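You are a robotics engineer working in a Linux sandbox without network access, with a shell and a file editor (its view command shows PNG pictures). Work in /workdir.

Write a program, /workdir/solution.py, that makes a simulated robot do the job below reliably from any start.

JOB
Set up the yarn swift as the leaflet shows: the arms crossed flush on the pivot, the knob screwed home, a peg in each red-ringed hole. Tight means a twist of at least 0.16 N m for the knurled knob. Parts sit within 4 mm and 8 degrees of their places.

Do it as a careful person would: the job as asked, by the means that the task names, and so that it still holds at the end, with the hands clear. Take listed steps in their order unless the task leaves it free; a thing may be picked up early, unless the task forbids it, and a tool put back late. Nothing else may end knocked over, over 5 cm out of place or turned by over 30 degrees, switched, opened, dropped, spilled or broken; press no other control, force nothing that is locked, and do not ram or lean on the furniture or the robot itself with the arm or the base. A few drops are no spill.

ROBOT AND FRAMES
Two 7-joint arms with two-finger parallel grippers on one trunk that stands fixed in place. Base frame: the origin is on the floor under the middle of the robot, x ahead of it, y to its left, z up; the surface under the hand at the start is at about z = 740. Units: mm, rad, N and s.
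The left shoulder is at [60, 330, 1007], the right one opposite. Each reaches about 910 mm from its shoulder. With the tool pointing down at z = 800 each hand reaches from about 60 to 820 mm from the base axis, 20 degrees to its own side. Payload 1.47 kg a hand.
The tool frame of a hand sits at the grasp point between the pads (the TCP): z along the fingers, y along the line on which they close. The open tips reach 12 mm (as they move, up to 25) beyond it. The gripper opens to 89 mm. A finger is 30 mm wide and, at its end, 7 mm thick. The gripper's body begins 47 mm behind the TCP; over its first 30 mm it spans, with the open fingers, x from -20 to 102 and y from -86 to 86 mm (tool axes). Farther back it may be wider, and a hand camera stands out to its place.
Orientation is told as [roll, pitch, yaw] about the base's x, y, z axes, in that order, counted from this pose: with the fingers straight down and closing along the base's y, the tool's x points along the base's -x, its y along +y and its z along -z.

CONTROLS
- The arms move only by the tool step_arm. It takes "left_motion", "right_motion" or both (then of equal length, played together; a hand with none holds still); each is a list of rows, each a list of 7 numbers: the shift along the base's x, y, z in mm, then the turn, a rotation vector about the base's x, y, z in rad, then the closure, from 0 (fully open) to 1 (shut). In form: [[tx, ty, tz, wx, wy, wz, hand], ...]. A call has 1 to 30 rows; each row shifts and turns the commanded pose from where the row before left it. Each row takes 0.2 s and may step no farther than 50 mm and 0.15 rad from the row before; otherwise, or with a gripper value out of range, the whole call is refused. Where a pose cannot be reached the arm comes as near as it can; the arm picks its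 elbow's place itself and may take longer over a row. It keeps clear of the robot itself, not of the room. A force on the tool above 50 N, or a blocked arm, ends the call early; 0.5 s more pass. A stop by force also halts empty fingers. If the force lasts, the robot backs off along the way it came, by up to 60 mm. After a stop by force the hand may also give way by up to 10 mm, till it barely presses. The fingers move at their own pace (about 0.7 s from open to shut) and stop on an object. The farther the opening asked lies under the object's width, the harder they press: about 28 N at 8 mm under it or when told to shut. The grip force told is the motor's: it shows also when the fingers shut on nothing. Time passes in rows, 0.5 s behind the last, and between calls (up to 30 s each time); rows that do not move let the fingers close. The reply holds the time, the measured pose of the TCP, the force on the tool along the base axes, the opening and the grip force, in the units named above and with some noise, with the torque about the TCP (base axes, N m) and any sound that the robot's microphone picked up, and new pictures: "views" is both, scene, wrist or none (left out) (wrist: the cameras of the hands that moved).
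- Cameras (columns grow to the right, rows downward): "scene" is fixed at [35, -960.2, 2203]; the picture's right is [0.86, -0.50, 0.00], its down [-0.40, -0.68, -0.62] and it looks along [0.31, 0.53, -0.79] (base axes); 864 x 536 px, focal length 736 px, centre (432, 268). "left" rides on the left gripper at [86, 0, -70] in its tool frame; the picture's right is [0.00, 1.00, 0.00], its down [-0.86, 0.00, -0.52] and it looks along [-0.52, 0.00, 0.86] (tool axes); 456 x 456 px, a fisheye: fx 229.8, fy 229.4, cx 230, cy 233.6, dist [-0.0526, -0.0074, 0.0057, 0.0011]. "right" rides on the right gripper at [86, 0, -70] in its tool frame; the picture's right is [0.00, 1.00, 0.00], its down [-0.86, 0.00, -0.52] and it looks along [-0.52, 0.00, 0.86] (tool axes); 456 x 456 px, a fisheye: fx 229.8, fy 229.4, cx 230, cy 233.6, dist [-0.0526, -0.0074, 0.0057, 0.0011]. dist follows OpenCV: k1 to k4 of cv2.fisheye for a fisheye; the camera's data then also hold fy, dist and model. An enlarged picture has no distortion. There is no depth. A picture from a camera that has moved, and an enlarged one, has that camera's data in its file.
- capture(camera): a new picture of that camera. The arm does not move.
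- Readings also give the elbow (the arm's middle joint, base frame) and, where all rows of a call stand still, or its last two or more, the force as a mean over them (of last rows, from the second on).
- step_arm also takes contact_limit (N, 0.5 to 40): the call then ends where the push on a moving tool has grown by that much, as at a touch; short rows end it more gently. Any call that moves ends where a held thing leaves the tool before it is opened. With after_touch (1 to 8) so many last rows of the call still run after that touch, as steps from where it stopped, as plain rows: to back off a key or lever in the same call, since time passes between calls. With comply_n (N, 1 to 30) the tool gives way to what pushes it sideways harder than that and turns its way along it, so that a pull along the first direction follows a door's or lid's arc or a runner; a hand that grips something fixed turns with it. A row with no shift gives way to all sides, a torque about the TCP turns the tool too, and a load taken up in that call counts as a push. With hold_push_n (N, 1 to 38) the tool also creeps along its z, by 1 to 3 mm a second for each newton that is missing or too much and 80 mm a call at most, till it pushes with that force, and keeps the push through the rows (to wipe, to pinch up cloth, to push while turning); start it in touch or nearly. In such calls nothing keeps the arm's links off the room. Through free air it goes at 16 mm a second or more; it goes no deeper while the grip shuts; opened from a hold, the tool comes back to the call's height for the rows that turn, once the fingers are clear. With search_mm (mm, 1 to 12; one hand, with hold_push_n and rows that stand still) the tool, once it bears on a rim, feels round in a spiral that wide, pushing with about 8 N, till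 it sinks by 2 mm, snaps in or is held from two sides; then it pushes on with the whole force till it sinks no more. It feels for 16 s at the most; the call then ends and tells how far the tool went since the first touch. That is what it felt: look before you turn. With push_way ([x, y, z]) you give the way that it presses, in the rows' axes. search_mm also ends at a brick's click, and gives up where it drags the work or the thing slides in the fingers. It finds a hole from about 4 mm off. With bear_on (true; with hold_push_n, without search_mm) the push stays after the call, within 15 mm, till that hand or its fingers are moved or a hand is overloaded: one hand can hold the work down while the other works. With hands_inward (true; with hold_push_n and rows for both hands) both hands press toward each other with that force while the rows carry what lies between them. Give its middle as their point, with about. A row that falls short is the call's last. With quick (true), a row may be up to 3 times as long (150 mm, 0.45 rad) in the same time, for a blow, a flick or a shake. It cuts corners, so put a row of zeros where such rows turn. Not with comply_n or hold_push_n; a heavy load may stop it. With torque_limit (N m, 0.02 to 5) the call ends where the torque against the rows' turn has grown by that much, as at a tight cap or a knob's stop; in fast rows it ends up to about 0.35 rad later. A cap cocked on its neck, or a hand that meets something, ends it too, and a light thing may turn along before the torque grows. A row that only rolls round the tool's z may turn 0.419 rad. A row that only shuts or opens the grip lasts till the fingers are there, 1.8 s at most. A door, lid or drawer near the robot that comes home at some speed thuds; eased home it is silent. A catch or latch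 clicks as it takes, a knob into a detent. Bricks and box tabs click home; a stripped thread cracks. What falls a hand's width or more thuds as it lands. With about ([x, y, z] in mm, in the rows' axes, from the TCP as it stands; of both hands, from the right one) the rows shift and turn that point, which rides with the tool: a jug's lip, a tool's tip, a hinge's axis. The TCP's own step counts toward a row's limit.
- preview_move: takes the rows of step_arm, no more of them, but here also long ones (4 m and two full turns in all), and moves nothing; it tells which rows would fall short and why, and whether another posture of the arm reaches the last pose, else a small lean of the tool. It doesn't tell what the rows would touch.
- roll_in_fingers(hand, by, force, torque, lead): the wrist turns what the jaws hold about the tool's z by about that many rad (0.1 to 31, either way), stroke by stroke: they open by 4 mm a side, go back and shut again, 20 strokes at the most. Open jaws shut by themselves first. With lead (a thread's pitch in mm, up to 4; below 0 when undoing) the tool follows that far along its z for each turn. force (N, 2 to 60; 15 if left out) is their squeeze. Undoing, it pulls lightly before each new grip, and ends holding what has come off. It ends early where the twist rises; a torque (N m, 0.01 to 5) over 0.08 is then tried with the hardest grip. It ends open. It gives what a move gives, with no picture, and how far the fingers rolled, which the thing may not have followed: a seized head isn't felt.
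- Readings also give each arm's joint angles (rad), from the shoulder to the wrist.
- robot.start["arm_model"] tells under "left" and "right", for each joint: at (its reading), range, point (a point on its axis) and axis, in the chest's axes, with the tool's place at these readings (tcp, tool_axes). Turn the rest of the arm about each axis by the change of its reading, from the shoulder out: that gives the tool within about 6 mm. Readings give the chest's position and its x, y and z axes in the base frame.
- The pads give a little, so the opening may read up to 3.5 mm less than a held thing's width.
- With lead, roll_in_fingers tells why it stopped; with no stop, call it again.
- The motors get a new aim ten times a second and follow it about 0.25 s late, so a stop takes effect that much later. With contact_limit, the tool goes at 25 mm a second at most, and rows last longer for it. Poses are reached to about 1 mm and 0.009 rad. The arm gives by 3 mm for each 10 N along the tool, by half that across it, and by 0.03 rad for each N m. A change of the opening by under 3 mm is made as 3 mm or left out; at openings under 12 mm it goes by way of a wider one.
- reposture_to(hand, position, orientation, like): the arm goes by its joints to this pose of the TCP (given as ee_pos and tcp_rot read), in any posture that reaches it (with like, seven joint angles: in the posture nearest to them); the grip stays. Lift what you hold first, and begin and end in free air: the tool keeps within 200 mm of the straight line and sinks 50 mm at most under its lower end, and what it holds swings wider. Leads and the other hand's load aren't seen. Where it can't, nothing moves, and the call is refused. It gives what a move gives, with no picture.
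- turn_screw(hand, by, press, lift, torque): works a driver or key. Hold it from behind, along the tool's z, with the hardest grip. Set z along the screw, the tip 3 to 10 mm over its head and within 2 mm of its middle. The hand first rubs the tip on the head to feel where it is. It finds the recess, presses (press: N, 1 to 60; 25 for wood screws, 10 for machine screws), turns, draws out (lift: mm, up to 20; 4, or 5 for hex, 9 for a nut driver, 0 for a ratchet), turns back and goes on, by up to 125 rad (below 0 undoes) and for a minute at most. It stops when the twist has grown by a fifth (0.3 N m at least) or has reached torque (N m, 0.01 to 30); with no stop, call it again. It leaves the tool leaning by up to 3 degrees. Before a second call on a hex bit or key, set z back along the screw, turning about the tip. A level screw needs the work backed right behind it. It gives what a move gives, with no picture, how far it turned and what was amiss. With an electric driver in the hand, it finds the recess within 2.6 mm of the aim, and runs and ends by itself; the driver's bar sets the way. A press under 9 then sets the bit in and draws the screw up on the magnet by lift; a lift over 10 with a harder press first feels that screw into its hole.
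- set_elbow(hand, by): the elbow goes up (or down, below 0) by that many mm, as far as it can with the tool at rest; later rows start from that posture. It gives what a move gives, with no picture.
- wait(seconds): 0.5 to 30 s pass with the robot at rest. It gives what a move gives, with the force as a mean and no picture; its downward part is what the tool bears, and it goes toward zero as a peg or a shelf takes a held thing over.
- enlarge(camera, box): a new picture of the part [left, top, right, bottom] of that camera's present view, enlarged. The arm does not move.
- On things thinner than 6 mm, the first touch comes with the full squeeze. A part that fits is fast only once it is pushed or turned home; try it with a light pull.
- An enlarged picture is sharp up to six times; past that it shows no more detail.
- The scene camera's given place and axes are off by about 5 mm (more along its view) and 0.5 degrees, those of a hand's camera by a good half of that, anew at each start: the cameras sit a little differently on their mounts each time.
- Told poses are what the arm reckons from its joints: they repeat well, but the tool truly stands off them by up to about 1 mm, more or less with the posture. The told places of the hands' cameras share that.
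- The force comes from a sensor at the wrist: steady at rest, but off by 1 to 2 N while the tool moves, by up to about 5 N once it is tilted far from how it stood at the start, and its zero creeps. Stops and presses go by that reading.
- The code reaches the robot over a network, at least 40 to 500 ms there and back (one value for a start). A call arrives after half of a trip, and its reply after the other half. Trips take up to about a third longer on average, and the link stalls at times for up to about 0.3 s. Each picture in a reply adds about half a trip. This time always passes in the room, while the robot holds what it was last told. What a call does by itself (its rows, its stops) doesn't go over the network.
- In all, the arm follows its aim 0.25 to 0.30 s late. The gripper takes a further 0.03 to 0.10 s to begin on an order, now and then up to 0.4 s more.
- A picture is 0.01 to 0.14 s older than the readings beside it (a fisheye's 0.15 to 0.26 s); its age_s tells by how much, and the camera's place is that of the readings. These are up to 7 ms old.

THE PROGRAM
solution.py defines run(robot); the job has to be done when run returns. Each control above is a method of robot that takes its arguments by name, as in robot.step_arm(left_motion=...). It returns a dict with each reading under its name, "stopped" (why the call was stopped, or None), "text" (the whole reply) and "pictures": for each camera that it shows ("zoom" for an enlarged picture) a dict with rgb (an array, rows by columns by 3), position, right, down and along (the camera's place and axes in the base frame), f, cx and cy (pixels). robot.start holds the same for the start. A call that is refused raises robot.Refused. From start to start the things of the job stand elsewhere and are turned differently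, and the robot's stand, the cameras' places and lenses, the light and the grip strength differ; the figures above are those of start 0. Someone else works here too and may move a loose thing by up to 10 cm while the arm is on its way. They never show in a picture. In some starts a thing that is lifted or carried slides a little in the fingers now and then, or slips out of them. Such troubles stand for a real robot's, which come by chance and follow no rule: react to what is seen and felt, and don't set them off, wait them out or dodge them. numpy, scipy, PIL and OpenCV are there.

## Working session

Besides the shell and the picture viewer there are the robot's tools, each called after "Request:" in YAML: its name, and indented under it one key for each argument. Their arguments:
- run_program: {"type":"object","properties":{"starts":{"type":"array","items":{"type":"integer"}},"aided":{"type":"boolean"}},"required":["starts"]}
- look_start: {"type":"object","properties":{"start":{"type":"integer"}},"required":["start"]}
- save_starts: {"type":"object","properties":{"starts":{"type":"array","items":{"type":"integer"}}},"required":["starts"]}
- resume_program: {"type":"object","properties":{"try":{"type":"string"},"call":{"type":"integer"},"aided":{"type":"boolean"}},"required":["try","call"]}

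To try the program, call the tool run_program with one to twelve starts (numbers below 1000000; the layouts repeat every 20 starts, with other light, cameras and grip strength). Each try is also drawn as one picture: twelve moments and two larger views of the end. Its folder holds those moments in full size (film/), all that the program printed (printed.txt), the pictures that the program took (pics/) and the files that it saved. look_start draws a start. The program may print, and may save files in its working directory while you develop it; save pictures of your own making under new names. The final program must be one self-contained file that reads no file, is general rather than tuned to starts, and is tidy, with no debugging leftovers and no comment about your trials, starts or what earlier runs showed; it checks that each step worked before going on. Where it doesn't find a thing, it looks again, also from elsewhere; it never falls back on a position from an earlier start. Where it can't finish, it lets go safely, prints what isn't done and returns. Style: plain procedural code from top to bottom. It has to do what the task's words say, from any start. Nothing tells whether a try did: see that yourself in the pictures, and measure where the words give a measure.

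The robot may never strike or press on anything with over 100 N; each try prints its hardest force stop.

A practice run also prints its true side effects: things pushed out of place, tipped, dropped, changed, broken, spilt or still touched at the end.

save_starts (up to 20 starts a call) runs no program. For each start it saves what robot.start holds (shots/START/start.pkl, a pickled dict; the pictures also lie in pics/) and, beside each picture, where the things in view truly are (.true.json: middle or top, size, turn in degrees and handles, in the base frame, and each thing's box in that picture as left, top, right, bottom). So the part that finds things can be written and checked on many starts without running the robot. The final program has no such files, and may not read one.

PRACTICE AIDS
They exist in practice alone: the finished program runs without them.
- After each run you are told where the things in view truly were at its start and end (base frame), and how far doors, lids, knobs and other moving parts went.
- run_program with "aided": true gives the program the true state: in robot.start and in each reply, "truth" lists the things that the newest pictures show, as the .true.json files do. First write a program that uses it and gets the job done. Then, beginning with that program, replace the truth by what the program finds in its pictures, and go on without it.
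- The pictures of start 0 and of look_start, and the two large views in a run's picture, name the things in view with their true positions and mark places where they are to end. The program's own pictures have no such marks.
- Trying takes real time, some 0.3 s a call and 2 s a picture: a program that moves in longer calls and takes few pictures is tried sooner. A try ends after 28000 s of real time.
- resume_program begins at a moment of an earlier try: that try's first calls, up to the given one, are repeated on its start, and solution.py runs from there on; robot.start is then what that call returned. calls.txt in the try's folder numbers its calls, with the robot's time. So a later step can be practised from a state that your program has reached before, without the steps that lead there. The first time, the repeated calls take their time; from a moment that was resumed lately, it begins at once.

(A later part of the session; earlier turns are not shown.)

```bash
cd /workdir && cat dev/src/10_robot.py dev/src/20_parts.py
```

```text
"""Assemble the yarn swift: dark arm, pale arm, knob, then a peg in each ringed hole."""
import itertools

import cv2
import numpy as np
from scipy.ndimage import gaussian_filter1d
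from scipy.optimize import least_squares
from scipy.spatial.transform import Rotation

HANDS = ('left', 'right')
UP = np.array([0.0, 0.0, 1.0])
TABLE = 740.0

# The robot (mm, rad).
TOOL_DOWN = np.diag([-1.0, 1.0, -1.0])
FULL_OPEN = 88.9
WRIST_BEHIND, WRIST_ASIDE, WRIST_REACH = 246.6, 76.3, 638.0
TWIST_RANGE = 2.6

state = {}


class Trouble(Exception):
    """A step did not work out."""


# ---------------------------------------------------------------- geometry

def frame(position=(0, 0, 0), axes=np.eye(3)):
    pose = np.eye(4)
    pose[:3, :3], pose[:3, 3] = axes, position
    return pose


def turn(vector):
    return Rotation.from_rotvec(vector).as_matrix()


def turn_vector(axes):
    return Rotation.from_matrix(axes).as_rotvec()


def unit(vector):
    return vector / (np.linalg.norm(vector, axis=-1, keepdims=True) + 1e-12)


def heading(angle):
    return np.array([np.cos(angle), np.sin(angle), 0.0])


def bearing(vector):
    return np.arctan2(vector[1], vector[0])


def wrap(angle, period=2 * np.pi):
    return (angle + period / 2) % period - period / 2


def to_world(pose, points):
    return np.asarray(points) @ pose[:3, :3].T + pose[:3, 3]


def to_local(pose, points):
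    return (np.asarray(points) - pose[:3, 3]) @ pose[:3, :3]


def shifted(pose, shift):
    return frame(pose[:3, 3] + shift, pose[:3, :3])


def spun(pose, angle):
    """The pose turned about its own z."""
    return pose @ frame(axes=turn(UP * angle))


def circled(pose, middle, angle):
    """The pose turned about the vertical through a point."""
    return frame(middle + turn(UP * angle) @ (pose[:3, 3] - middle), turn(UP * angle) @ pose[:3, :3])


def at_height(pose, height):
    return frame([*pose[:2, 3], height], pose[:3, :3])


def apart(one, other):
    """Level distance between two poses."""
    return np.linalg.norm(one[:2, 3] - other[:2, 3])


def swing_between(start, end):
    """The shortest turn that takes one unit vector to another, as a rotation vector."""
    cross = np.cross(start, end)
    return unit(cross) * np.arctan2(np.linalg.norm(cross), start @ end)


def tool_axes(facing, lean=0.0):
    """Fingers down, the camera on the side `facing`; a lean raises the camera."""
    return turn(UP * (facing + np.pi)) @ TOOL_DOWN @ turn([0, lean, 0])


# ---------------------------------------------------------------- the arms

def wrist_line(hand, pose):
    """From the shoulder to where the tool's axis passes the wrist."""
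    return pose[:3, 3] - WRIST_BEHIND * pose[:3, 2] - state['shoulder'][hand]


def swing_and_twist(hand, pose):
    """The tool's tilt from straight down, and the camera's side counted from straight outward."""
    swing = swing_between(-UP, pose[:3, 2])
    facing = bearing(turn(-swing) @ pose[:3, 0])
    return swing, wrap(facing - bearing(wrist_line(hand, pose)))


def reach_margin(hand, pose):
    """How far (roughly in mm) a tool pose lies inside what the arm does in its plain posture."""
    line, along = wrist_line(hand, pose), pose[:3, 2]
    stretch = np.linalg.norm(line - WRIST_ASIDE * unit(line - (line @ along) * along))
    level = np.linalg.norm(line[:2])
    twist = swing_and_twist(hand, pose)[1]
    forearm = np.arctan2(line[2], level - WRIST_ASIDE) - np.arccos(min(stretch / 650, 1.0)) - 0.22
    forearm = np.cos(forearm) * heading(bearing(line)) + np.sin(forearm) * UP
    wrist_bend = np.arccos(np.clip(forearm @ along, -1, 1))
    return min(WRIST_REACH - stretch, level - 230, 200 * (TWIST_RANGE - abs(twist)),
               200 * (wrist_bend - 0.3))


def poses_between(hand, start, goal, count, start_twist=None):
    """Poses on the straight way to the goal; the wrist turns through the middle of its range."""
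    (swing0, twist0), (swing1, twist1) = swing_and_twist(hand, start), swing_and_twist(hand, goal)
    facing0 = bearing(wrist_line(hand, start)) + (twist0 if start_twist is None else start_twist)
    facing1 = bearing(wrist_line(hand, goal)) + twist1
    return [frame(start[:3, 3] + share * (goal[:3, 3] - start[:3, 3]),
                  turn(swing0 + share * (swing1 - swing0))
                  @ tool_axes(facing0 + share * (facing1 - facing0)))
            for share in np.linspace(0, 1, count + 1)[1:]]


def read(hand, what):
    return np.array(state['reading'][f'{hand}_{what}'], float)


def tool_pose(hand):
    axes = Rotation.from_euler('xyz', read(hand, 'tcp_rot')).as_matrix() @ TOOL_DOWN
    return frame(read(hand, 'ee_pos'), axes)


def wrist_twist(hand):
    """The twist of the present aim, on the side where the last joint really stands."""
    joint = read(hand, 'joint angles')[6] * (1 if hand == 'left' else -1)
    return joint + wrap(swing_and_twist(hand, state['aim'][hand])[1] - joint)


def play(hand, poses, **options):
    """Lead one hand through the poses, a row each. Tells why it stopped, or None."""
    closure = float(np.clip(1 - state['width'][hand] / FULL_OPEN, 0, 1))
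    for first in range(0, len(poses), 30):
        rows, last = [], state['aim'][hand]
        for pose in poses[first:first + 30]:
            step = [*(pose[:3, 3] - last[:3, 3]), *turn_vector(pose[:3, :3] @ last[:3, :3].T)]
            rows.append([round(float(value), 6) + 0.0 for value in step] + [closure])
            last = pose
        reply = state['reading'] = state['robot'].step_arm(**{hand + '_motion': rows}, **options)
        stop = reply['stopped'] or ('out of reach' if 'out of reach' in reply['text'] else None)
        state['aim'][hand] = tool_pose(hand) if stop else last
        if stop:
            return stop
    return None


def move(hand, *goals, step=35.0, rest=1, **options):
    """Go in straight lines through the tool poses, standing still for `rest` rows at each."""
    start, twist, poses = state['aim'][hand], wrist_twist(hand), []
    for goal in goals:
        way = [start] + poses_between(hand, start, goal, 4, twist)
        angle = max(np.linalg.norm(turn_vector(b[:3, :3] @ a[:3, :3].T)) for a, b in zip(way, way[1:]))
        count = int(np.ceil(max(np.linalg.norm(goal[:3, 3] - start[:3, 3]) / step, 4 * angle / 0.13) - 1e-3))
        if count:
            poses += poses_between(hand, start, goal, count, twist) + [goal] * rest
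            start, twist = goal, None
    return play(hand, poses, **options)


def set_fingers(hand, width):
    state['width'][hand] = width
    play(hand, [state['aim'][hand]] * 3)
    return float(read(hand, 'width'))


def finger_reach(width):
    """How far the finger tips stand beyond the TCP at this opening."""
    return np.sqrt(55.0 ** 2 - (width / 2 - 9.0) ** 2) - 30.0


def level_elbow(hand):
    if abs(read(hand, 'joint angles')[2]) > 0.45:
        state['reading'] = state['robot'].set_elbow(hand=hand, by=200)
        state['aim'][hand] = tool_pose(hand)


def high_pose(hand, azimuth, radius, lean=0.0):
    """A pose high above the table, at a bearing and distance from the shoulder."""
    place = state['shoulder'][hand] + radius * heading(azimuth)
    return frame([place[0], place[1], TABLE + 320], tool_axes(azimuth, lean))


def park_pose(hand):
    return high_pose(hand, 1.0 if hand == 'left' else -1.0, 340)


# ---------------------------------------------------------------- pictures

def camera_pose(picture):
    axes = np.column_stack([picture['right'], picture['down'], picture['along']])
    return frame(picture['position'], Rotation.from_matrix(axes).as_matrix())


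def make_view(picture, hand):
    """A picture with its camera's pose, reckoned from the tool's so that pictures and moves agree."""
    view = {key: picture.get(key) for key in ('f', 'fy', 'cx', 'cy', 'dist')}
    told = tool_pose(hand) @ state['mount'][hand]
    view.update(rgb=np.asarray(picture['rgb'], np.float32), told=told, pose=told @ state['camera error'][hand],
                tool=tool_pose(hand), width=float(read(hand, 'width')), held=state['held'].get(hand))
    return view


def project(view, points):
    """Pixel places of points of the base frame."""
    x, y, z = np.moveaxis(to_local(view['pose'], points), -1, 0)
    if view['dist'] is None:
        scale = 1 / np.maximum(z, 1e-3)
    else:
        radius = np.hypot(x, y) + 1e-9
        angle = np.minimum(np.arctan2(radius, z), 1.5)
        scale = angle * np.polyval([*view['dist'][::-1], 1.0], angle ** 2) / radius
    return np.stack([view['f'] * x * scale + view['cx'],
                     (view['fy'] or view['f']) * y * scale + view['cy']], -1)


def in_picture(view, pixels, margin):
    size = np.array(view['rgb'].shape[1::-1])
    seen = ((pixels > margin) & (pixels < size - 1 - margin)).all(-1)
    if view['dist'] is not None:
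        seen &= np.linalg.norm(pixels - [view['cx'], view['cy']], axis=-1) < 1.02 * view['f']
    return seen


def sample(image, pixels):
    return cv2.remap(image, pixels.astype(np.float32), None, cv2.INTER_LINEAR, borderMode=cv2.BORDER_REPLICATE)


def capture(hand):
    return make_view(state['robot'].capture(camera=hand)['pictures'][hand], hand)


def close_up(hand, points):
    """An enlarged picture of the hand's camera that takes in these points."""
    lens = dict(state['lens'][hand], pose=tool_pose(hand) @ state['mount'][hand] @ state['camera error'][hand])
    size = np.array(lens['rgb'].shape[1::-1])
    pixels = np.clip(project(lens, points), 0.13 * size, 0.87 * size)
    half = max(np.ptp(pixels, axis=0).max() / 2 + 4, size.min() / 12)
    half = min(half, 0.26 * size.min())
    middle = np.clip((pixels.min(0) + pixels.max(0)) / 2, half + 0.08 * size, 0.92 * size - half)
    box = [int(value) for value in (*(middle - half), *(middle + half))]
    return make_view(state['robot'].enlarge(camera=hand, box=box)['pictures']['zoom'], hand)


def connect(robot):
    """Take over the robot's readings, shoulders and cameras as they are at the start."""
    start = robot.start
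    chest = frame(start['chest position'], np.array(start['chest axes']).T)
    state.clear()
    state.update({
        'robot': robot, 'reading': start, 'busy': None,            # the last reply; the hand that is not parked
        'aim': {}, 'width': {}, 'held': {}, 'shoulder': {},        # for each hand
        'mount': {}, 'lens': {}, 'calibrated': set(), 'camera error': dict.fromkeys(HANDS, np.eye(4)),
        'swift': frame(-UP * TABLE), 'mounted': [('base', np.eye(4))], 'rings': {}, 'tight': False,
        'loose': [], 'scenery': [], 'field': ([140, -650], [980, 850]), 'handled': set(), 'false leads': []})
    for hand in HANDS:
        picture = start['pictures'][hand]
        state['aim'][hand], state['width'][hand] = tool_pose(hand), FULL_OPEN
        state['shoulder'][hand] = to_world(chest, start['arm_model'][hand]['point'][1])
        state['mount'][hand] = np.linalg.inv(tool_pose(hand)) @ camera_pose(picture)
        state['lens'][hand] = make_view(picture, hand)


# ---------------------------------------------------------------- the parts

# Each part's frame has its origin in the middle of its underside (a peg's: at its tip), z up.
ARM_LENGTH, ARM_WIDTH, ARM_HEIGHT, NOTCH = 360.0, 32.0, 18.0, 33.0
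PEG_HOLES, PEG_HOLE, PIVOT_HOLE, RING = (85.0, 122.0, 159.0), 10.5, 9.5, (12.6, 19.0)
BASE_RADIUS, HUB_TOP, THREAD_FOOT, THREAD_START, STUD_TOP, PITCH = 81.9, 50.0, 68.5, 76.0, 82.0, 1.25
KNOB_HEIGHT, PEG_LENGTH, PEG_TIP, HOLDER_FLOOR = 23.0, 106.0, 13.0, 7.0
LEAFLET_WIDTH, LEAFLET_DEPTH, LEAFLET_HEIGHT = 420.0, 193.0, 265.0

# Turned parts: (radius, height) from the bottom up.
PROFILES = {
    'base': [(BASE_RADIUS, 0.7), (BASE_RADIUS, 9), (36, 13), (28, 22), (28, HUB_TOP), (4, HUB_TOP),
             (4, THREAD_FOOT), (4, 80), (3, STUD_TOP)],
    'knob': [(10.8, 0), (10.8, 4), (16.7, 7), (16.7, 20), (14, KNOB_HEIGHT)],
    'peg': [(4, 0), (5, 1.5), (5, PEG_TIP), (8, PEG_TIP), (8, 88), (11, 93), (11, 101), (6, PEG_LENGTH)],
}
ARMS = ('dark arm', 'pale arm')

# Where the fingers take a part, how wide it is there, and how far they open for it.
GRIP_POINT = {'knob': (0, 0, 13.5), 'peg': (0, 0, 97), **dict.fromkeys(ARMS, (-42, 0, 9))}
GRIP_WIDTH = {'knob': 34.0, 'peg': 22.0, **dict.fromkeys(ARMS, ARM_WIDTH)}
OPENING = {'knob': 52.0, 'peg': 40.0, **dict.fromkeys(ARMS, 48.0)}

# Where the parts go, in the frame of the swift: the base's, turned with the dark arm.
SEATS = {'dark arm': frame(UP * HUB_TOP), 'pale arm': spun(frame(UP * HUB_TOP), np.pi / 2),
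         'knob': frame(UP * THREAD_START)}


def circle(middle, radius, count):
    spokes = np.array([heading(angle) for angle in np.arange(count) * 2 * np.pi / count])
    return np.asarray(middle) + radius * spokes, np.cross(UP, spokes)


def segment(start, end, count):
    start, end = np.array(start, float), np.array(end, float)
    shares = (np.arange(count)[:, None] + 0.5) / count
    return start + shares * (end - start), np.tile(unit(end - start), (count, 1))


def turned_edges(profile, eye):
    """The rims of a turned part, and the outlines of its upright stretches as seen from the eye."""
    edges = [circle(UP * height, radius, int(16 + 1.6 * radius)) for radius, height in profile]
    for (radius, low), (other, high) in zip(profile, profile[1:]):
        if radius == other and np.hypot(*eye[:2]) > 1.5 * radius:
            for side in (-1, 1):
                spoke = radius * heading(bearing(eye) + side * np.arccos(radius / np.hypot(*eye[:2])))
                edges.append(segment(spoke + UP * low, spoke + UP * high, int(2 + (high - low) / 4)))
    return edges


def arm_edges(kind):
    """The rims of an arm's top, of its holes and rings, and of its notch."""
    end, side, gap, top = ARM_LENGTH / 2, ARM_WIDTH / 2, NOTCH / 2, ARM_HEIGHT
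    middle = top / 2 if kind == 'dark arm' else top
    edges = [circle(UP * middle, PIVOT_HOLE / 2, 24)]
    for way in (-1, 1):
        edges += [segment([way * gap, y, top], [way * end, y, top], 40) for y in (-side, side)]
        edges += [segment([-gap, way * side, middle], [gap, way * side, middle], 8),
                  segment([way * end, -side, top], [way * end, side, top], 8),
                  segment([way * gap, -side, top], [way * gap, side, top], 12)]
        edges += [circle([way * hole, 0, top], PEG_HOLE / 2, 16) for hole in PEG_HOLES]
    return edges + [circle([x, 0, top], size / 2, 24) for x in state['rings'].get(kind, ()) for size in RING]


def inside(kind, points, slack=0.0):
    """Which points (in the part's frame) lie within the part, grown by the slack."""
    x, y, z = np.moveaxis(points, -1, 0)
    if kind in PROFILES:
        radii, heights = np.array(PROFILES[kind]).T
        return (np.hypot(x, y) < np.interp(z, heights, radii) + slack) & (z > -slack) & (z < heights[-1] + slack)
    notch = (abs(x) < NOTCH / 2 - slack) & (z > ARM_HEIGHT / 2 + slack) & (kind == 'dark arm')
    return ((abs(x) < ARM_LENGTH / 2 + slack) & (abs(y) < ARM_WIDTH / 2 + slack)
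            & (abs(z - ARM_HEIGHT / 2) < ARM_HEIGHT / 2 + slack) & ~notch)


def behind_gripper(view, points):
    """Which points the fingers or the gripper's body hide from a hand's camera."""
    eye, points = to_local(view['tool'], view['pose'][:3, 3]), to_local(view['tool'], points)
    rays = points - eye
    hidden = rays[..., 0] < -2.4 * rays[..., 2]
    for x in np.linspace(-16, 16, 5):
        share = (x - eye[0]) / np.minimum(rays[..., 0], -1e-6)
        y, z = eye[1] + share * rays[..., 1], eye[2] + share * rays[..., 2]
        out, back = abs(y) - view['width'] / 2, finger_reach(view['width']) + 1.5 - z
        hidden |= (share < 1) & (back > 0) & (out > -1) & (out < 13 + 0.5 * back)
    return hidden


def visible_edges(view, kind, pose, others=()):
    """Points on the part's edges that the camera can see, and the edges' directions there."""
    eye = to_local(pose, view['pose'][:3, 3])
    edges = turned_edges(PROFILES[kind], eye) if kind in PROFILES else arm_edges(kind)
    points, tangents = (np.vstack(column) for column in zip(*edges))
    seen = in_picture(view, project(view, to_world(pose, points)), 8) & ~behind_gripper(view, to_world(pose, points))
    points, tangents = points[seen], tangents[seen]
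    rays = points[:, None] + unit(eye - points)[:, None] * np.geomspace(0.5, 160, 90)[:, None]
    hidden = inside(kind, rays, -0.1).any(1)
    for other, place in others:
        hidden |= inside(other, to_local(place, to_world(pose, rays)), 0.7).any(1)
    return points[~hidden], tangents[~hidden]
```

```bash
cd /workdir && cat dev/src/30_fit.py dev/src/35_find.py dev/src/40_plan.py
```

```text
# ---------------------------------------------------------------- fitting edges

def edge_peaks(view, pixels, normals, reach):
    """Along each normal, the offsets (px) and strengths (0..1) of the clearest colour steps."""
    offsets = np.arange(-reach, reach + 1.0)
    line = pixels[:, None] + offsets[:, None] * normals[:, None]
    aside = normals[:, None, ::-1] * [1, -1]
    colour = np.mean([sample(view['rgb'], line + shift * aside) for shift in np.linspace(-3, 3, 7)], 0)
    slope = gaussian_filter1d(colour, 1.3, axis=1, order=1)
    grey = slope.mean(-1, keepdims=True)
    size = np.linalg.norm(grey + 3 * (slope - grey), axis=-1) / (colour.mean((1, 2))[:, None] + 30)
    before, here, after = size[:, :-2], size[:, 1:-1], size[:, 2:]
    clear = (here > before) & (here >= after) & (here > 0.012) & in_picture(view, line[:, 1:-1], 5)
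    places = offsets[1:-1] + 0.5 * (after - before) / np.maximum(2 * here - before - after, 1e-6)
    strengths = clear * here ** 2 / (here ** 2 + 0.03 ** 2)
    best = np.argsort(-strengths, axis=1)[:, :6]
    return np.take_along_axis(places * clear, best, 1), np.take_along_axis(strengths, best, 1)


def nudged(pose, change, pivot):
    """The pose shifted and turned along its own axes, about a point of its own."""
    axes = turn(change[3:])
    return pose @ frame(change[:3] + pivot - axes @ pivot, axes)


def fit(view, kind, guess, spread, pivot=(0, 0, 0), others=()):
    """Lay a part's edges on a picture. `spread` is how far the guess may be off (mm, rad) along
    the part's axes; `others` are parts that may hide it. Gives the pose and the share of edges met."""
    spread, pivot, change = np.array(spread, float), np.array(pivot, float), np.zeros(6)
    random, share = np.random.default_rng(0), 0.0
    for search in (1.0, 0.4, 0.15, 0, 0):
        pose = nudged(guess, change * spread, pivot)
        points, tangents = visible_edges(view, kind, pose, others)
        if len(points) < 20:
            return pose, 0.0
        pixels = project(view, to_world(pose, points))
        normals = unit(project(view, to_world(pose, points + 0.1 * tangents)) - pixels)[:, ::-1] * [1, -1]
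        moved = [project(view, to_world(nudged(guess, (change + 0.01 * step) * spread, pivot), points))
                 for step in np.eye(6)]
        slopes = ((np.array(moved) - pixels) * normals).sum(-1) / 0.01
        scatter = search * np.median(np.linalg.norm(slopes, axis=0))
        places, strengths = edge_peaks(view, pixels, normals, int(np.clip(3 * scatter, 7, 140)))
        places = places + (change @ slopes)[:, None]
        pixel = np.linalg.norm(to_world(pose, pivot) - view['pose'][:3, 3]) / view['f']
        trust = min(1.0, 60 / len(points)) / (0.5 ** 2 + (0.15 / pixel) ** 2)

        def agreement(changes, width):
            misses = places - (changes @ slopes)[..., None]
            return strengths * np.exp(-0.5 * (misses / width) ** 2)

        def merit(changes, width):
            return agreement(changes, width).max(-1).mean(-1) - 0.004 * (changes ** 2).sum(-1)

        trials, widths = change[None], [1.5, 1.2, 1.0, 1.0]
        if search:
            widths = np.geomspace(max(scatter / 4, 1.5), 1.5, 8)
            trials = change + search * random.normal(size=(1000, 6)) * np.linspace(0.3, 1.6, 1000)[:, None]
            trials = np.vstack([change, trials[np.argsort(-merit(trials, widths[0]))[:24]]])
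        for width in widths:
            weights = agreement(trials, width)
            weights = trust * weights / (weights.sum(-1, keepdims=True) + 0.2)
            normal = np.einsum('tn,in,jn->tij', weights.sum(-1), slopes, slopes) + np.eye(6)
            trials = np.linalg.solve(normal, ((weights * places).sum(-1) @ slopes.T)[..., None])[..., 0]
        change = trials[np.argmax(merit(trials, 1.5))]
        share = float(agreement(change, 1.5).max(-1).mean())
    return nudged(guess, change * spread, pivot), share


def camera_error(views, places, height):
    """How a camera really sits, from its views of one point at a known height; and the worst miss left."""
    rays = [to_local(view['pose'], place) for view, place in zip(views, places)]

    def misses(values):
        error = frame(values[:3], turn(values[3:6]))
        found = np.array([to_world(view['told'] @ error, ray) for view, ray in zip(views, rays)])
        return np.r_[(found - [*values[6:], height]).ravel(), 0.1 * values[:3], 70 * values[3:6]]

    best = least_squares(misses, [0, 0, 0, 0, 0, 0, *places[0][:2]], x_scale='jac')
    return frame(best.x[:3], turn(best.x[3:6])), abs(best.fun[:-6]).max()


# ---------------------------------------------------------------- finding things

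CELL = 3.0
COLOURS = ('wood', 'pale', 'dark', 'red', 'brass', 'light', 'white', 'reddish')


def ramp(values, low, high):
    return np.clip((values - low) / (high - low), 0, 1)


def colour_maps(view):
    """For each pixel, how much it has of each of the COLOURS, judged against the greys in view."""
    if 'colours' not in view:
        logs = np.log(cv2.GaussianBlur(view['rgb'], (0, 0), 0.6) + 8)
        tints = np.dstack([logs[..., 0] - logs[..., 1], logs[..., 1] - logs[..., 2], logs.mean(-1)])
        upper = tints[:2 * len(tints) // 3]
        grey = (abs(upper[..., 0]) < 0.16) & (abs(upper[..., 1] - 0.05) < 0.16) & (upper[..., 2] > 4.2)
        red, yellow, light = np.moveaxis(tints - (np.median(upper[grey], 0) if grey.any() else 0), -1, 0)
        wood = ramp(red + yellow, 0.15, 0.4) * ramp(red, 0.03, 0.12) * ramp(yellow - red, -0.6, -0.3)
        pale = ramp(yellow - red, -0.08, 0.04)
        glare = ramp(cv2.morphologyEx(light, cv2.MORPH_TOPHAT, np.ones((61, 61))), 0.35, 0.6) * (light > 0.3)
        maps = [wood, wood * pale, wood * (1 - pale), ramp(red - yellow, 0.25, 0.65),
                np.maximum(wood * pale, glare), light / 0.4, np.maximum(light, -0.05) / 0.3 * (1 - wood),
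                ramp(red - yellow, 0.0, 0.6)]
        view['colours'] = np.dstack(maps).astype(np.float32)
    return view['colours']


def uncovered(view, things, height):
    """A mask of the picture, 0 where it shows the held part or whatever of the things rises above a height."""
    mask = np.ones(view['rgb'].shape[:2], np.float32)
    held = [(view['held']['kind'], view['tool'] @ view['held']['hold'])] if view['held'] else []
    for kind, pose in held + list(things):
        balls = part_balls(kind)
        for middle, radius in zip(to_world(pose, balls[:, :3]), balls[:, 3]):
            if middle[2] + radius > TABLE + height:
                size = view['f'] * (radius + 4) / np.linalg.norm(middle - view['pose'][:3, 3])
                cv2.circle(mask, project(view, middle).round().astype(int).tolist(), int(size) + 1, 0.0, -1)
    return mask


def top_view(views, grid, height, things=(), floor=0.0):
    """The colours on a level grid at this height above the table, merged from the views that see it."""
    points = np.dstack([grid, np.full(grid.shape[:2], TABLE + height)])
    total, weights = 0.0, 0.0
    for view in views:
        pixels, rays = project(view, points), view['pose'][:3, 3] - points
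        seen = in_picture(view, pixels, 2) & ~behind_gripper(view, points)
        weight = ramp(cv2.distanceTransform(seen.astype(np.uint8), cv2.DIST_L2, 3), 1, 25)
        weight = weight * (100 * rays[..., 2] / (rays ** 2).sum(-1)) ** 3
        free = sample(uncovered(view, things, max(floor + 3, height - 25)), pixels)
        total = total + (weight * free)[..., None] * sample(colour_maps(view), pixels)
        weights = weights + weight * (free + 1e-3)
    with np.errstate(invalid='ignore'):
        return (total / weights[..., None]).astype(np.float32)


def ring_pairs(more, more_height, less, less_height, count=12):
    return list(zip(circle(UP * more_height, more, count)[0], circle(UP * less_height, less, count)[0]))


def pattern(kind):
    """What marks a thing: groups of (colour, pairs), where each pair's first point has more of the
    colour than its second; and the turns about the vertical that are to be tried."""
    if kind == 'base':
        return [('wood', ring_pairs(20, HUB_TOP, 62, 10)), ('light', ring_pairs(92, 10, 72, 10, 16))], [0.0]
    if kind == 'knob':
        pairs = ring_pairs(10, KNOB_HEIGHT, 27, KNOB_HEIGHT, 16)
        groups = [('brass', pairs[first:first + 2]) for first in range(0, 16, 2)]
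        return groups + [('pale', ring_pairs(14, KNOB_HEIGHT, 30, KNOB_HEIGHT))], [0.0]
    if kind == 'peg':
        height = PEG_LENGTH - 7
        return [('red', ring_pairs(6, height, 19, height)), ('red', ring_pairs(0, height, 26, height))], [0.0]
    if kind == 'lying peg':
        shaft = [[([x, 0, 11], [x, side * 17, 11]) for x in (25, 42, 59, 76)] for side in (-1, 1)]
        groups = [('red', ring_pairs(5, 11, 20, 11)), ('red', ring_pairs(0, 11, 26, 11))]
        return groups + [('wood', pairs) for pairs in shaft], np.arange(0, 2 * np.pi, 0.07)
    if kind == 'leaflet':
        half, slope = LEAFLET_WIDTH / 2, LEAFLET_DEPTH / LEAFLET_HEIGHT
        groups = [[([5, y, 0], [-9, y, 0]) for y in np.linspace(10 - half, half - 10, 16)]]
        groups += [[([slope * z + x, way * (half - 5), z], [slope * z + x, way * (half + 9), z])
                    for z in (0, 40, 80) for x in (8, 20)] for way in (-1, 1)]
        return [('white', pairs) for pairs in groups[:1] + groups], np.arange(-1.2, 1.2, 0.03)
    top, end = ARM_HEIGHT, ARM_LENGTH / 2
    groups = [[([way * x, side * 10, top], [way * x, side * 29, top]) for x in (30, 65, 103, 140, 172) for side in (-1, 1)]
              for way in (-1, 1)]
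    groups.append([([way * (end - 7), y, top], [way * (end + 9), y, top]) for way in (-1, 1) for y in (-7, 7)])
    return [(kind.split()[0], pairs) for pairs in groups], np.arange(0, np.pi, 0.04)


def find(views, kind, middle, reach, count=1, floor=0.0, things=()):
    """The likeliest places of a thing within `reach` of a point, as (score from 0 to 1, pose), best first.
    It rests `floor` above the table; `things` are known already and are not to be taken for it."""
    groups, angles = pattern(kind)
    groups = [(COLOURS.index(colour), np.array(pairs, float)) for colour, pairs in groups]
    points = np.vstack([pairs.reshape(-1, 3) for _, pairs in groups])
    rim, cells = int(np.hypot(*points.T[:2]).max() / CELL) + 2, (np.ones(2) * reach / CELL).astype(int)
    axes = [middle[axis] + CELL * np.arange(-cells[axis] - rim, cells[axis] + rim + 1) for axis in (0, 1)]
    grid = np.dstack(np.meshgrid(*axes, indexing='ij'))
    tops = {height: np.moveaxis(top_view(views, grid, floor + height, things, floor), -1, 0).copy()
            for height in set(points[:, 2])}

    def probe(colour, point):
        row, column = np.round(point[:2] / CELL).astype(int) + rim
        return tops[point[2]][colour, row:row + 2 * cells[0] + 1, column:column + 2 * cells[1] + 1]

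    best, best_angle = np.zeros(2 * cells + 1), np.zeros(2 * cells + 1)
    for angle in angles:
        score = 1.0
        for colour, pairs in groups:
            pairs = np.round(pairs @ turn(UP * angle).T, 6)
            steps = sum(np.nan_to_num(np.clip(probe(colour, more) - probe(colour, less), -1, 1), nan=0.2)
                        for more, less in pairs)
            score = score * np.maximum(steps / len(pairs), 0) ** (1 / len(groups))
        best_angle[score > best], best = angle, np.maximum(best, score)
    grid, found = grid[rim:-rim, rim:-rim], []
    for _ in range(count):
        cell = np.unravel_index(np.argmax(best), best.shape)
        found.append((float(best[cell]), frame([*grid[cell], TABLE + floor], turn(UP * best_angle[cell]))))
        best[np.linalg.norm(grid - grid[cell], axis=-1) < (200 if kind == 'leaflet' else 30)] = 0
    return found


# ---------------------------------------------------------------- room to move

# Rough solids of each kind of thing: (round or square, height of the middle, half sizes).
SOLIDS = {
    'base': [(True, 6, (82, 82, 6)), (True, 25, (32, 32, 25)), (True, 66, (4, 4, 16))],
    'knob': [(True, 11.5, (17, 17, 11.5))],
    'peg': [(True, 53, (11, 11, 53))],
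    'holder': [(True, 3, (38, 38, 10))],
    'leaflet': [(False, 164, (60, 225, 180))],
    **dict.fromkeys(ARMS, [(False, 9, (180, 16, 9))]),
}

# The leans of the tool against a part's own upright; the large ones are for parts that have fallen over.
LEANS = {**dict.fromkeys(ARMS, (0, 0.2, -0.3, 0.4, 0.6, 0.8)),
         **dict.fromkeys(('knob', 'peg'), (0, 0.2, -0.3, 0.4, 0.6, -0.6, 0.8, -0.8, -0.95, -np.pi / 2, -2.35))}
HOVER = 55.0


def loose_parts(kind):
    return [part for part in state['loose'] if part['kind'] == kind]


def mounted_things(swift=None):
    return [(kind, (state['swift'] if swift is None else swift) @ seat) for kind, seat in state['mounted']]


def things_about(without=None, swift=None):
    """Everything known to stand on the table, as (kind, pose)."""
    loose = [(part['kind'], part['pose']) for part in state['loose'] if part is not without]
    return mounted_things(swift) + loose + state['scenery']


def solids_of(things):
    solids = []
    for kind, pose in things:
        if kind == 'leaflet':
            pose = pose @ frame(axes=turn([0, np.arctan2(LEAFLET_DEPTH, LEAFLET_HEIGHT), 0])) @ frame([45, 0, 0])
        solids += [(is_round, pose @ frame(UP * middle), np.array(half, float)) for is_round, middle, half in SOLIDS[kind]]
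    return solids


def gripper_balls(width):
    """Balls (x, y, z, radius) that cover the hand, the finger tips first."""
    tip, side = finger_reach(width), width / 2
    fingers = [(8, side + 5, tip - 8, 8), (-8, side + 5, tip - 8, 8), (0, side + 9, tip - 30, 16),
               (0, side + 16, -32, 20), (0, side + 20, -62, 22), (0, 25, -100, 42), (82, 12, -70, 26)]
    return np.array([(x, way * y, z, radius) for x, y, z, radius in fingers for way in (-1, 1)]
                    + [(50, 0, -80, 30), (0, 0, -155, 52), (0, 0, -225, 62)], float)


def part_balls(kind):
    if kind in ARMS:
        return np.array([(x, y, 9, 11) for x in np.linspace(-172, 172, 21) for y in (-7, 7)], float)
    if kind == 'peg':
        return np.array([(0, 0, z, 11) for z in np.linspace(9, 97, 7)], float)
    return np.array([(0, 0, 13, 18) if kind == 'knob' else (0, 0, 32, 34)], float)


def room(poses, balls, solids):
    """The least gap between the solids and the balls, over all these poses of the balls' frame."""
    middles = np.array([to_world(pose, balls[:, :3]) for pose in poses])
    gap = 100.0
    for is_round, pose, half in solids:
        local = abs(to_local(pose, middles))
        if is_round:
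            local[..., 0], local[..., 1] = np.hypot(local[..., 0], local[..., 1]), 0
        gap = min(gap, (np.linalg.norm(np.maximum(local - half, 0), axis=-1) - balls[:, 3]).min())
    return gap


def lowest(kind, pose):
    """The height of a part's lowest point."""
    if kind in ARMS:
        corners = [(x, y, z) for x in (-180, 180) for y in (-16, 16) for z in (0, ARM_HEIGHT)]
        return to_world(pose, corners)[:, 2].min()
    return min(pose[2, 3] + height * pose[2, 2] - radius * np.hypot(*pose[2, :2]) for radius, height in PROFILES[kind])


def pose_cost(hand, pose, width, solids, floor, rise=HOVER):
    """How awkward it is to come down on a tool pose from above; infinite where it can't be done."""
    if pose[2, 2] > -0.5:
        return np.inf
    margin = min(reach_margin(hand, pose), reach_margin(hand, shifted(pose, UP * rise)))
    balls = gripper_balls(width)
    if margin < 0 or (to_world(pose, balls[4:, :3])[:, 2] - balls[4:, 3]).min() < floor + 2:
        return np.inf
    solids = [solid for solid in solids if solid[1][2, 3] + abs(solid[1][2, :3]) @ solid[2] > floor + 1]
    gap = room([shifted(pose, UP * lift) for lift in np.linspace(0, rise, 4)], balls, solids)
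    if gap < 1.5:
        return np.inf
    return 15 / (margin + 10) + 6 / (gap + 2) + 0.1 * abs(swing_and_twist(hand, pose)[1])


def spins(kind, pose):
    """The poses in which a part looks just the same."""
    if kind in ARMS:
        return [pose, spun(pose, np.pi)]
    if abs(pose[2, 2]) < 0.9:
        pose = spun(pose, bearing(-pose[2, :3]))
        return [pose, spun(pose, np.pi)]
    return [spun(pose, angle) for angle in np.arange(24) * np.pi / 12]


def grasp_pose(kind, pose, lean):
    """The tool pose that takes a part with this lean, the finger tips clear of what it rests on."""
    tip = finger_reach(GRIP_WIDTH[kind])
    axes = pose[:3, :3] @ tool_axes(0, lean)
    tool = frame(to_world(pose, GRIP_POINT[kind]) - (tip - 12) * axes[:, 2], axes)
    corners = to_world(tool, [(x, y, tip - 3) for x in (-12, 12) for y in (-20, 20)])
    tool[2, 3] += max(0.0, lowest(kind, pose) + 5.5 - corners[:, 2].min())
    x, _, z = to_local(tool, to_world(pose, GRIP_POINT[kind]))
    return tool if abs(x) < 10 and z < tip - 2.5 and axes[2, 2] < -0.5 else None


def grasps_of(kind, pose, lean):
    """All grasps of a part with this lean, each with the like-looking pose that it belongs to."""
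    return [(grasp, same) for same in spins(kind, pose) if (grasp := grasp_pose(kind, same, lean)) is not None]


def best_way(part, seat, things):
    """The handiest way to bring a part to its seat, as (cost, hand, grasp pose, lean)."""
    kind, solids = part['kind'], solids_of(things)
    floor, best = lowest(kind, part['pose']), (np.inf, None, None, None)
    for lean in LEANS[kind]:
        grasps = grasps_of(kind, part['pose'], lean)
        for hand in HANDS:
            extra = 2 * abs(lean) + 0.3 * (hand != state['busy'])
            if not grasps or extra >= best[0]:
                continue
            costs = [extra + pose_cost(hand, grasp, OPENING[kind], solids, floor) for grasp, _ in grasps]
            for index in np.argsort(costs)[:2]:
                grasp, pose = grasps[index]
                hold = np.linalg.inv(grasp) @ pose
                if costs[index] < best[0]:
                    cost = costs[index] + best_put(hand, kind, hold, seat, solids)[0]
                    best = (cost, hand, grasp, lean) if cost < best[0] else best
    return best


def best_put(hand, kind, hold, seat, solids):
    """The handiest tool pose that sets a held part in its seat, and its cost."""
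    options = []
    for pose in spins(kind, seat):
        tool = pose @ np.linalg.inv(hold)
        cost = pose_cost(hand, tool, OPENING[kind], solids, lowest(kind, seat))
        if kind == 'peg':
            cost += 0.3 * abs(unit(tool[:2, 0]) @ unit(seat[:2, 3] - state['swift'][:2, 3]))
        options.append((cost, tool))
    return min(options, key=lambda option: option[0])


def cross_room(swift, kinds, without=None):
    """The gap between these arms, seated on a swift, and the things round it."""
    around = [(part['kind'], part['pose']) for part in state['loose'] if part is not without] + state['scenery']
    return room([swift @ SEATS[kind] for kind in kinds], part_balls(ARMS[0]), solids_of(around))


def plan_step(kind, seat, swift):
    """The handiest way to bring a loose part of this kind to a seat on the swift, and that part."""
    options = [((np.inf, None, None, None), None)]
    for part in loose_parts(kind):
        if kind not in ARMS or cross_room(swift, [kind], part) > -2:
            options.append((best_way(part, swift @ seat, things_about(part, swift)), part))
    return min(options, key=lambda option: option[0][0])


def plan_route(hand, goal):
    """Way points to a tool pose: up only as far as need be, across, and down."""
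    start, solids, held = state['aim'][hand], solids_of(things_about()), state['held'].get(hand)
    solids.append((False, frame(UP * (TABLE - 50)), np.array([3000, 3000, 50])))
    balls = gripper_balls(state['width'][hand])
    if held:
        own = part_balls(held['kind'])
        balls = np.vstack([balls, np.c_[to_world(held['hold'], own[:, :3]), own[:, 3]]])
    floor = min(start[2, 3], goal[2, 3]) if held or apart(start, goal) < 130 else TABLE + 190
    inward = unit((state['shoulder'][hand] - (start[:3, 3] + goal[:3, 3]) / 2) * [1, 1, 0])
    choices = sorted((lift + 0.4 * abs(detour), lift, detour) for lift in (0, 15, 35, 60, 100, 150, 210)
                     for detour in (0, 90, 180, -90))
    best = (-np.inf, None)
    for _, lift, detour in choices:
        low, high = (at_height(pose, max(pose[2, 3], floor + lift)) for pose in (start, goal))
        middle = shifted(poses_between(hand, low, high, 2, wrist_twist(hand))[0], detour * inward)
        way = [low] + poses_between(hand, low, middle, 10, wrist_twist(hand)) + poses_between(hand, middle, high, 10)
        ends = min(8.0, room([start, goal], balls, solids) - 0.5)
        margin = min(room(way, balls, solids) - ends, min(reach_margin(hand, pose) for pose in way[1:]) + 8)
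        if margin > best[0]:
            best = (margin, [low] + [middle] * (detour != 0) + [high, goal])
        if margin >= 0:
            break
    if best[0] < -6:
        raise Trouble('no clear way for the hand')
    return best[1]


def roomiest_cross():
    """The swift, turned so that its cross will leave the most room for all the steps."""
    best = (np.inf, state['swift'])
    for angle in np.arange(0, np.pi, np.pi / 24):
        swift = spun(state['swift'], angle)
        cost = 30 / (max(cross_room(swift, ARMS), 0) + 0.3)
        for index, kind in enumerate(ARMS + ('knob',)):
            arms = [(arm, swift @ SEATS[arm]) for arm in ARMS[:index]]
            for part in loose_parts(kind):
                things = [thing for thing in things_about(part) if thing[0] not in ARMS[:index]] + arms
                cost += min(best_way(part, swift @ SEATS[kind], things)[0], 20) if cost < best[0] else 0
        best = min(best, (cost, swift), key=lambda option: option[0])
    return best[1]


def helpful_spin(kind, seat):
    """An angle by which the mounted cross can be spun so that a step becomes possible, or None."""
    arms, options = [arm for arm in ARMS if is_mounted(arm)], []
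    for way in (-1, 1) if arms else ():
        least = min(4.0, cross_room(state['swift'], arms) - 1)
        for angle in way * np.arange(0.15, np.pi, 0.15):
            swift = spun(state['swift'], angle)
            if cross_room(swift, arms) < least:
                break
            cost = plan_step(kind, seat, swift)[0][0]
            if np.isfinite(cost):
                options.append((cost + abs(angle), angle))
    return min(options)[1] if options else None


def resting_places(kind, pose):
    """Free poses on the table for a part, the nearest first. A turned part that is not upright is laid on its side."""
    if kind not in ARMS and pose[2, 2] < 0.9:
        axes = turn([0, np.pi / 2 - 0.037 * (kind == 'peg'), 0])
    else:
        axes = turn(UP * bearing(pose[:3, 0]))
    rest = frame(-axes @ GRIP_POINT[kind], axes)
    rest = shifted(rest, UP * (TABLE - lowest(kind, rest)))
    solids, (low, high) = solids_of(things_about()), state['field']
    spots = [np.array([x, y, 0]) for x in np.arange(low[0], high[0], 45) for y in np.arange(low[1], high[1], 45)]
    for spot in sorted(spots, key=lambda spot: np.linalg.norm(spot - pose[:3, 3])):
        for angle in (0, 0.8, -0.8, 1.6, -1.6, 2.4, -2.4, np.pi)[:1 if axes[2, 2] > 0.9 and kind not in ARMS else 8]:
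            place = shifted(circled(rest, np.zeros(3), angle), spot)
            if room([place], part_balls(kind), solids) > 30:
                yield place
```

```bash
cd /workdir && cat dev/src/50_look.py
```

```text
# ---------------------------------------------------------------- moving about

def check_hold(hand, stop=None):
    held = state['held'].get(hand)
    if held and (read(hand, 'width') < GRIP_WIDTH[held['kind']] - 9 or 'left the tool' in (stop or '')):
        del state['held'][hand]
        raise Trouble(f'the {held["kind"]} slipped out of the fingers')


def go(hand, *goals, **options):
    """A move through free air: whatever stops it is trouble."""
    stop = move(hand, *goals, **options)
    check_hold(hand, stop)
    if stop:
        raise Trouble(f'the {hand} hand was stopped: {stop}')


def sink(hand, goal, step, force):
    """Go gently to a pose, or until the hand meets something. Tells whether it got there."""
    stop = move(hand, goal, step=step, rest=0, contact_limit=force)
    check_hold(hand, stop)
    return stop is None


def steer(hand, goal, point=(0, 0, 0), within=0.35):
    """Correct the aim until a point of the tool stands, by the readings, where the goal has it."""
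    for attempt in range(6):
        here = tool_pose(hand)
        miss, skew = to_world(goal, point) - to_world(here, point), turn_vector(goal[:3, :3] @ here[:3, :3].T)
        state['aim'][hand] = here
        if np.linalg.norm(miss * [1, 1, 0.4]) < within + 0.08 * attempt and np.linalg.norm(skew) < 0.008:
            return
        go(hand, goal if np.linalg.norm(skew) > 0.006 else shifted(here, miss), step=8)


def travel(hand, goal):
    """Take a hand to a pose round all that stands in the way, with the other hand parked."""
    if state['busy'] not in (None, hand):
        park(state['busy'])
    state['busy'], state['aim'][hand] = hand, tool_pose(hand)
    go(hand, *plan_route(hand, goal), step=25 if hand in state['held'] else 40)


def park(hand):
    travel(hand, park_pose(hand))
    level_elbow(hand)
    state['busy'] = None


def vantage(hand, point, distance, twist):
    """A free pose from which the hand's camera sees a point from this distance, or None."""
    solids = solids_of(things_about())
    for lean in (0, 0.25, 0.5, 0.75):
        axes = tool_axes(bearing(point - state['shoulder'][hand]) + twist, lean)
        pose = frame(point - axes @ (state['mount'][hand][:3, 3] + distance * unit(np.array([-0.25, 0, 1]))), axes)
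        if pose_cost(hand, pose, state['width'][hand], solids, TABLE, 10) < 1.5:
            return pose
    return None


# ---------------------------------------------------------------- knowing where things are

# The least scores of a thing in wide views, and the least share of its edges in a close-up.
ENOUGH = {'base': 0.5, 'dark arm': 0.5, 'pale arm': 0.55, 'knob': 0.6, 'peg': 0.78, 'lying peg': 0.5, 'leaflet': 0.5}
GOOD_FIT = {'base': 0.62, 'dark arm': 0.68, 'pale arm': 0.68, 'knob': 0.55, 'peg': 0.65}
COUNT = {'dark arm': 1, 'pale arm': 1, 'peg': 4, 'knob': 1}

# How a part may be found, and on what height above the table: the usual way first.
LOOKS = {'knob': [('knob', 0), ('knob', 15), ('knob', 72)],
         'peg': [('peg', HOLDER_FLOOR), ('peg', 55), ('lying peg', 0), ('lying peg', 15), ('lying peg', 68)],
         **{kind: [(kind, floor) for floor in (0, 25, HUB_TOP, 68)] for kind in ARMS}}
LYING_PEG = frame([97, 0, 7.4], turn([0, 0.037 - np.pi / 2, 0]))


def is_mounted(kind):
    return any(kind == other for other, _ in state['mounted'])


def missing(kind):
    return COUNT[kind] - len(loose_parts(kind)) - sum(kind == other for other, _ in state['mounted'])


def note_swift(views, middle, reach):
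    """Find the base, or the cross on it, in wide views. Tells whether it was found."""
    kind, floor = ('dark arm', HUB_TOP) if is_mounted('dark arm') else ('base', 0.0)
    score, pose = find(views, kind, middle, reach, floor=floor)[0]
    if score < ENOUGH[kind]:
        return False
    angle = bearing(state['swift'][:3, 0])
    angle += wrap(bearing(pose[:3, 0]) - angle, np.pi) * (kind != 'base')
    state['swift'] = frame([*pose[:2, 3], TABLE], turn(UP * angle))
    return True


def note_parts(views, kind, middle, reach):
    """Find the missing parts of a kind in wide views: standing as usual, or else in any way."""
    while missing(kind):
        known, options = [thing for thing in things_about() if thing[0] not in ('holder', 'leaflet')], []
        for look, floor in LOOKS[kind]:
            area = (state['swift'][:2, 3], 190) if floor > 20 else (middle, reach)
            for score, pose in find(views, look, *area, 3, floor, known):
                score -= 0.15 * sum(np.linalg.norm(pose[:3, 3] - place) < 20 for place in state['false leads'])
                score -= 0.001 * np.linalg.norm(pose[:2, 3] - np.clip(pose[:2, 3], *state['field']))
                if score > ENOUGH[look]:
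                    options.append((score, look, floor, pose))
            if options and options[0][0] > 0.9:
                break
        if not options:
            return
        _, look, floor, pose = max(options, key=lambda option: option[0])
        fallen = (look, floor) != LOOKS[kind][0] or kind != 'peg' and kind in state['handled']
        state['loose'].append({'kind': kind, 'pose': pose @ LYING_PEG if look == 'lying peg' else pose,
                               'lead': pose[:3, 3], 'fallen': fallen})


def note_holder():
    """The pegs' holder lies round those that stand as usual; it is kept until they show that it has moved."""
    places = [part['pose'] for part in loose_parts('peg') if not part['fallen']]
    known = [pose for kind, pose in state['scenery'] if kind == 'holder']
    if any(all(apart(place, pose) > 15 for pose in known) for place in places):
        state['scenery'] = [thing for thing in state['scenery'] if thing[0] != 'holder']
        state['scenery'] += [('holder', place) for place in places]


def survey(views):
    """Sweep both cameras high over the table, adding to the views, and find everything anew."""
    middle, reach = [560, 100], [420, 750]
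    for radius, lean in ((400, 0.4), (470, 0.5), (330, 0.1)):
        for hand, side in zip(HANDS, (1, -1)):
            for azimuth in side * np.linspace(0.6, -0.6, 5):
                travel(hand, high_pose(hand, azimuth, radius, lean))
                views.append(capture(hand))
        if not note_swift(views, middle, reach):
            continue
        state['loose'] = []
        for kind in COUNT:
            note_parts(views, kind, middle, reach)
        if not any(missing(kind) for kind in COUNT):
            break
    if not note_swift(views, state['swift'][:2, 3], 30):
        raise Trouble('the base was not found')
    state['scenery'] = [thing for thing in state['scenery'] if thing[0] != 'leaflet']
    state['scenery'] += [('leaflet', pose) for score, pose in find(views, 'leaflet', middle, reach, 3)
                         if score > ENOUGH['leaflet']]
    note_holder()


def look_around(point, hand):
    """Wide views of a place from two sides."""
    point, views = np.array([*point[:2], TABLE]), []
    for twists in ((0.8, 0.4), (-0.8, -0.4, 0.0)):
        poses = [pose for twist in twists if (pose := vantage(hand, point, 350, twist)) is not None]
        if poses:
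            travel(hand, poses[0])
            views.append(capture(hand))
    return views


def find_swift_again(hand):
    views = look_around(state['swift'][:3, 3], hand)
    if not (views and note_swift(views, state['swift'][:3, 3], 150)):
        raise Trouble('the swift was not found again')
    return views


def best_fit(view, kind, guesses, pivot, others=()):
    """The best pose from fitting several (guess, spread), or None where none meets enough edges."""
    fits = [fit(view, kind, guess, spread, pivot, others) + (spread,) for guess, spread in guesses]
    pose, share, spread = max(fits, key=lambda option: option[1])
    if share < 0.8:
        pose, share = max((pose, share), fit(view, kind, pose, spread, pivot, others), key=lambda option: option[1])
    return pose if share > GOOD_FIT[kind] else None


def inspect(hand, kind, pose, spread, spot=None, also=()):
    """Measure a resting thing in a close-up of one spot of it; `also` are further (guess, spread).
    Gives its pose or None, and the view."""
    if spot is None:
        spot = UP * {'base': HUB_TOP, 'knob': 15, 'peg': 80}.get(kind, ARM_HEIGHT)
    half = np.array({'base': (48, 48, 30), 'knob': (26, 26, 10), 'peg': (18, 18, 35)}.get(kind, (42, 30, 0))) + 15 * bool(also)
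    corners = [spot + half * (x, y, z) for x, y in ((1, 0), (-1, 0), (0, 1), (0, -1)) for z in (-1, 1)]
    view = close_up(hand, to_world(pose, corners))
    others = [(other, place) for other, place in mounted_things() if other != kind and other != 'peg']
    if view['held']:
        others.append((view['held']['kind'], view['tool'] @ view['held']['hold']))
    return best_fit(view, kind, [(pose, spread), *also], spot, others), view


def fallen_poses(kind, pose):
    """Further (guess, spread) for a part that may have fallen and come to rest in some odd way."""
    if kind in ARMS:
        return [(pose @ frame([x, 0, 0], turn([0, pitch, 0])), [8, 5, 8, 0.08, 0.06, 0.05])
                for x in (-15, 0, 15) for pitch in (-0.25, -0.12, 0, 0.12, 0.25)]
    if kind == 'peg':
        head = np.array(GRIP_POINT[kind])
        return [(nudged(pose, np.array([0, 0, 0, 0, pitch, 0]), head), [6, 5, 5, 0.06, 0.08, 0])
                for pitch in (-0.3, -0.15, 0, 0.15, 0.3)]
    attitudes = [np.eye(3), turn([np.pi, 0, 0])] + [turn(heading(angle) * np.pi / 2) for angle in np.arange(12) * np.pi / 6]
    poses = [frame(to_world(pose, GRIP_POINT[kind]) - axes @ GRIP_POINT[kind], axes) for axes in attitudes]
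    return [(shifted(other, UP * (lowest(kind, pose) - lowest(kind, other))), [5, 5, 5, 0.15, 0.15, 0]) for other in poses]


def inspect_hold(hand):
    """Measure how the part sits in the fingers. Tells whether it could be made out."""
    held = state['held'][hand]
    kind, pose = held['kind'], tool_pose(hand) @ held['hold']
    spots = {'knob': [(x, y, 12) for x in (-27, 27) for y in (-22, 22)],
             'peg': [(x, 0, z) for x in (-16, 16) for z in (-4, PEG_LENGTH)]}.get(kind, [(-25, 0, 18), (60, 0, 18)])
    view = close_up(hand, to_world(pose, spots))
    pose = spun(pose, 0 if kind in ARMS else bearing(to_local(frame(axes=pose[:3, :3]), view['tool'][:3, 1])) - np.pi / 2)
    for slack, pitches in ((1, [0]), (2.5, [0, -0.15, 0.15]), (3, [-0.5, -0.3, 0.3, 0.5])):
        spread = [2.5 * slack, 0.7, 2 * slack, 0.007 * slack, 0.03 * slack, 0.01 * (kind in ARMS)]
        guesses = [(nudged(pose, np.array([0, 0, 0, 0, pitch, 0]), np.array(GRIP_POINT[kind])), spread) for pitch in pitches]
        found = best_fit(view, kind, guesses, GRIP_POINT[kind])
        if found is not None:
            held['hold'] = np.linalg.inv(view['tool']) @ found
            return True
    return False


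def calibrate(hand, kind, pose):
    """Learn how the hand's camera sits from views of one thing with the wrist turned three ways.
    Gives the thing's pose, or None if it could not be seen well or did not stay still."""
    spot = UP * (HUB_TOP if kind == 'base' else PROFILES[kind][-1][1] if kind in PROFILES else ARM_HEIGHT)
    height, views, places = to_world(pose, spot)[2], [], []
    for twists in ((1.4, 1.0, 0.6), (0.0,), (-1.4, -1.0, -0.6)):
        stands = [stand for twist in twists if (stand := vantage(hand, to_world(pose, spot), 165, twist)) is not None]
        if stands:
            travel(hand, stands[0])
            pose, view = inspect(hand, kind, pose, [4, 4, 3, 0.004, 0.004, 0.03 * (kind in ARMS)])
            if pose is None:
                return None
            views.append(view)
            places.append(to_world(pose, spot))
    if len(views) < 3:
        return None
    error, miss = camera_error(views, places, height)
    if miss > 0.9:
        return None
    state['camera error'][hand] = error
    state['calibrated'].add(hand)
    return views[-1]['told'] @ error @ np.linalg.inv(views[-1]['pose']) @ pose


def ring_seats():
    """The seats of the pegs: on each half of each arm, the hole with the most red round it."""
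    views, seats, rings = find_swift_again(state['busy']), [], {kind: [] for kind in ARMS}
    patch = np.array([(x, y, 0) for x in np.arange(-12, 13, 2) for y in np.arange(-12, 13, 2)])
    for kind in ARMS:
        for way in (-1, 1):
            grid = to_world(state['swift'] @ SEATS[kind], [patch + (way * hole, 0, 0) for hole in PEG_HOLES])
            red = top_view(views, grid[..., :2], HUB_TOP + ARM_HEIGHT)[..., COLOURS.index('reddish')].mean(1)
            if not red.max() > np.median(red) + 0.05:
                raise Trouble('the red rings could not be made out')
            rings[kind].append(way * PEG_HOLES[np.argmax(red)])
            seats.append(SEATS[kind] @ frame([rings[kind][-1], 0, ARM_HEIGHT - PEG_TIP]))
    state['rings'] = rings
    return seats
```

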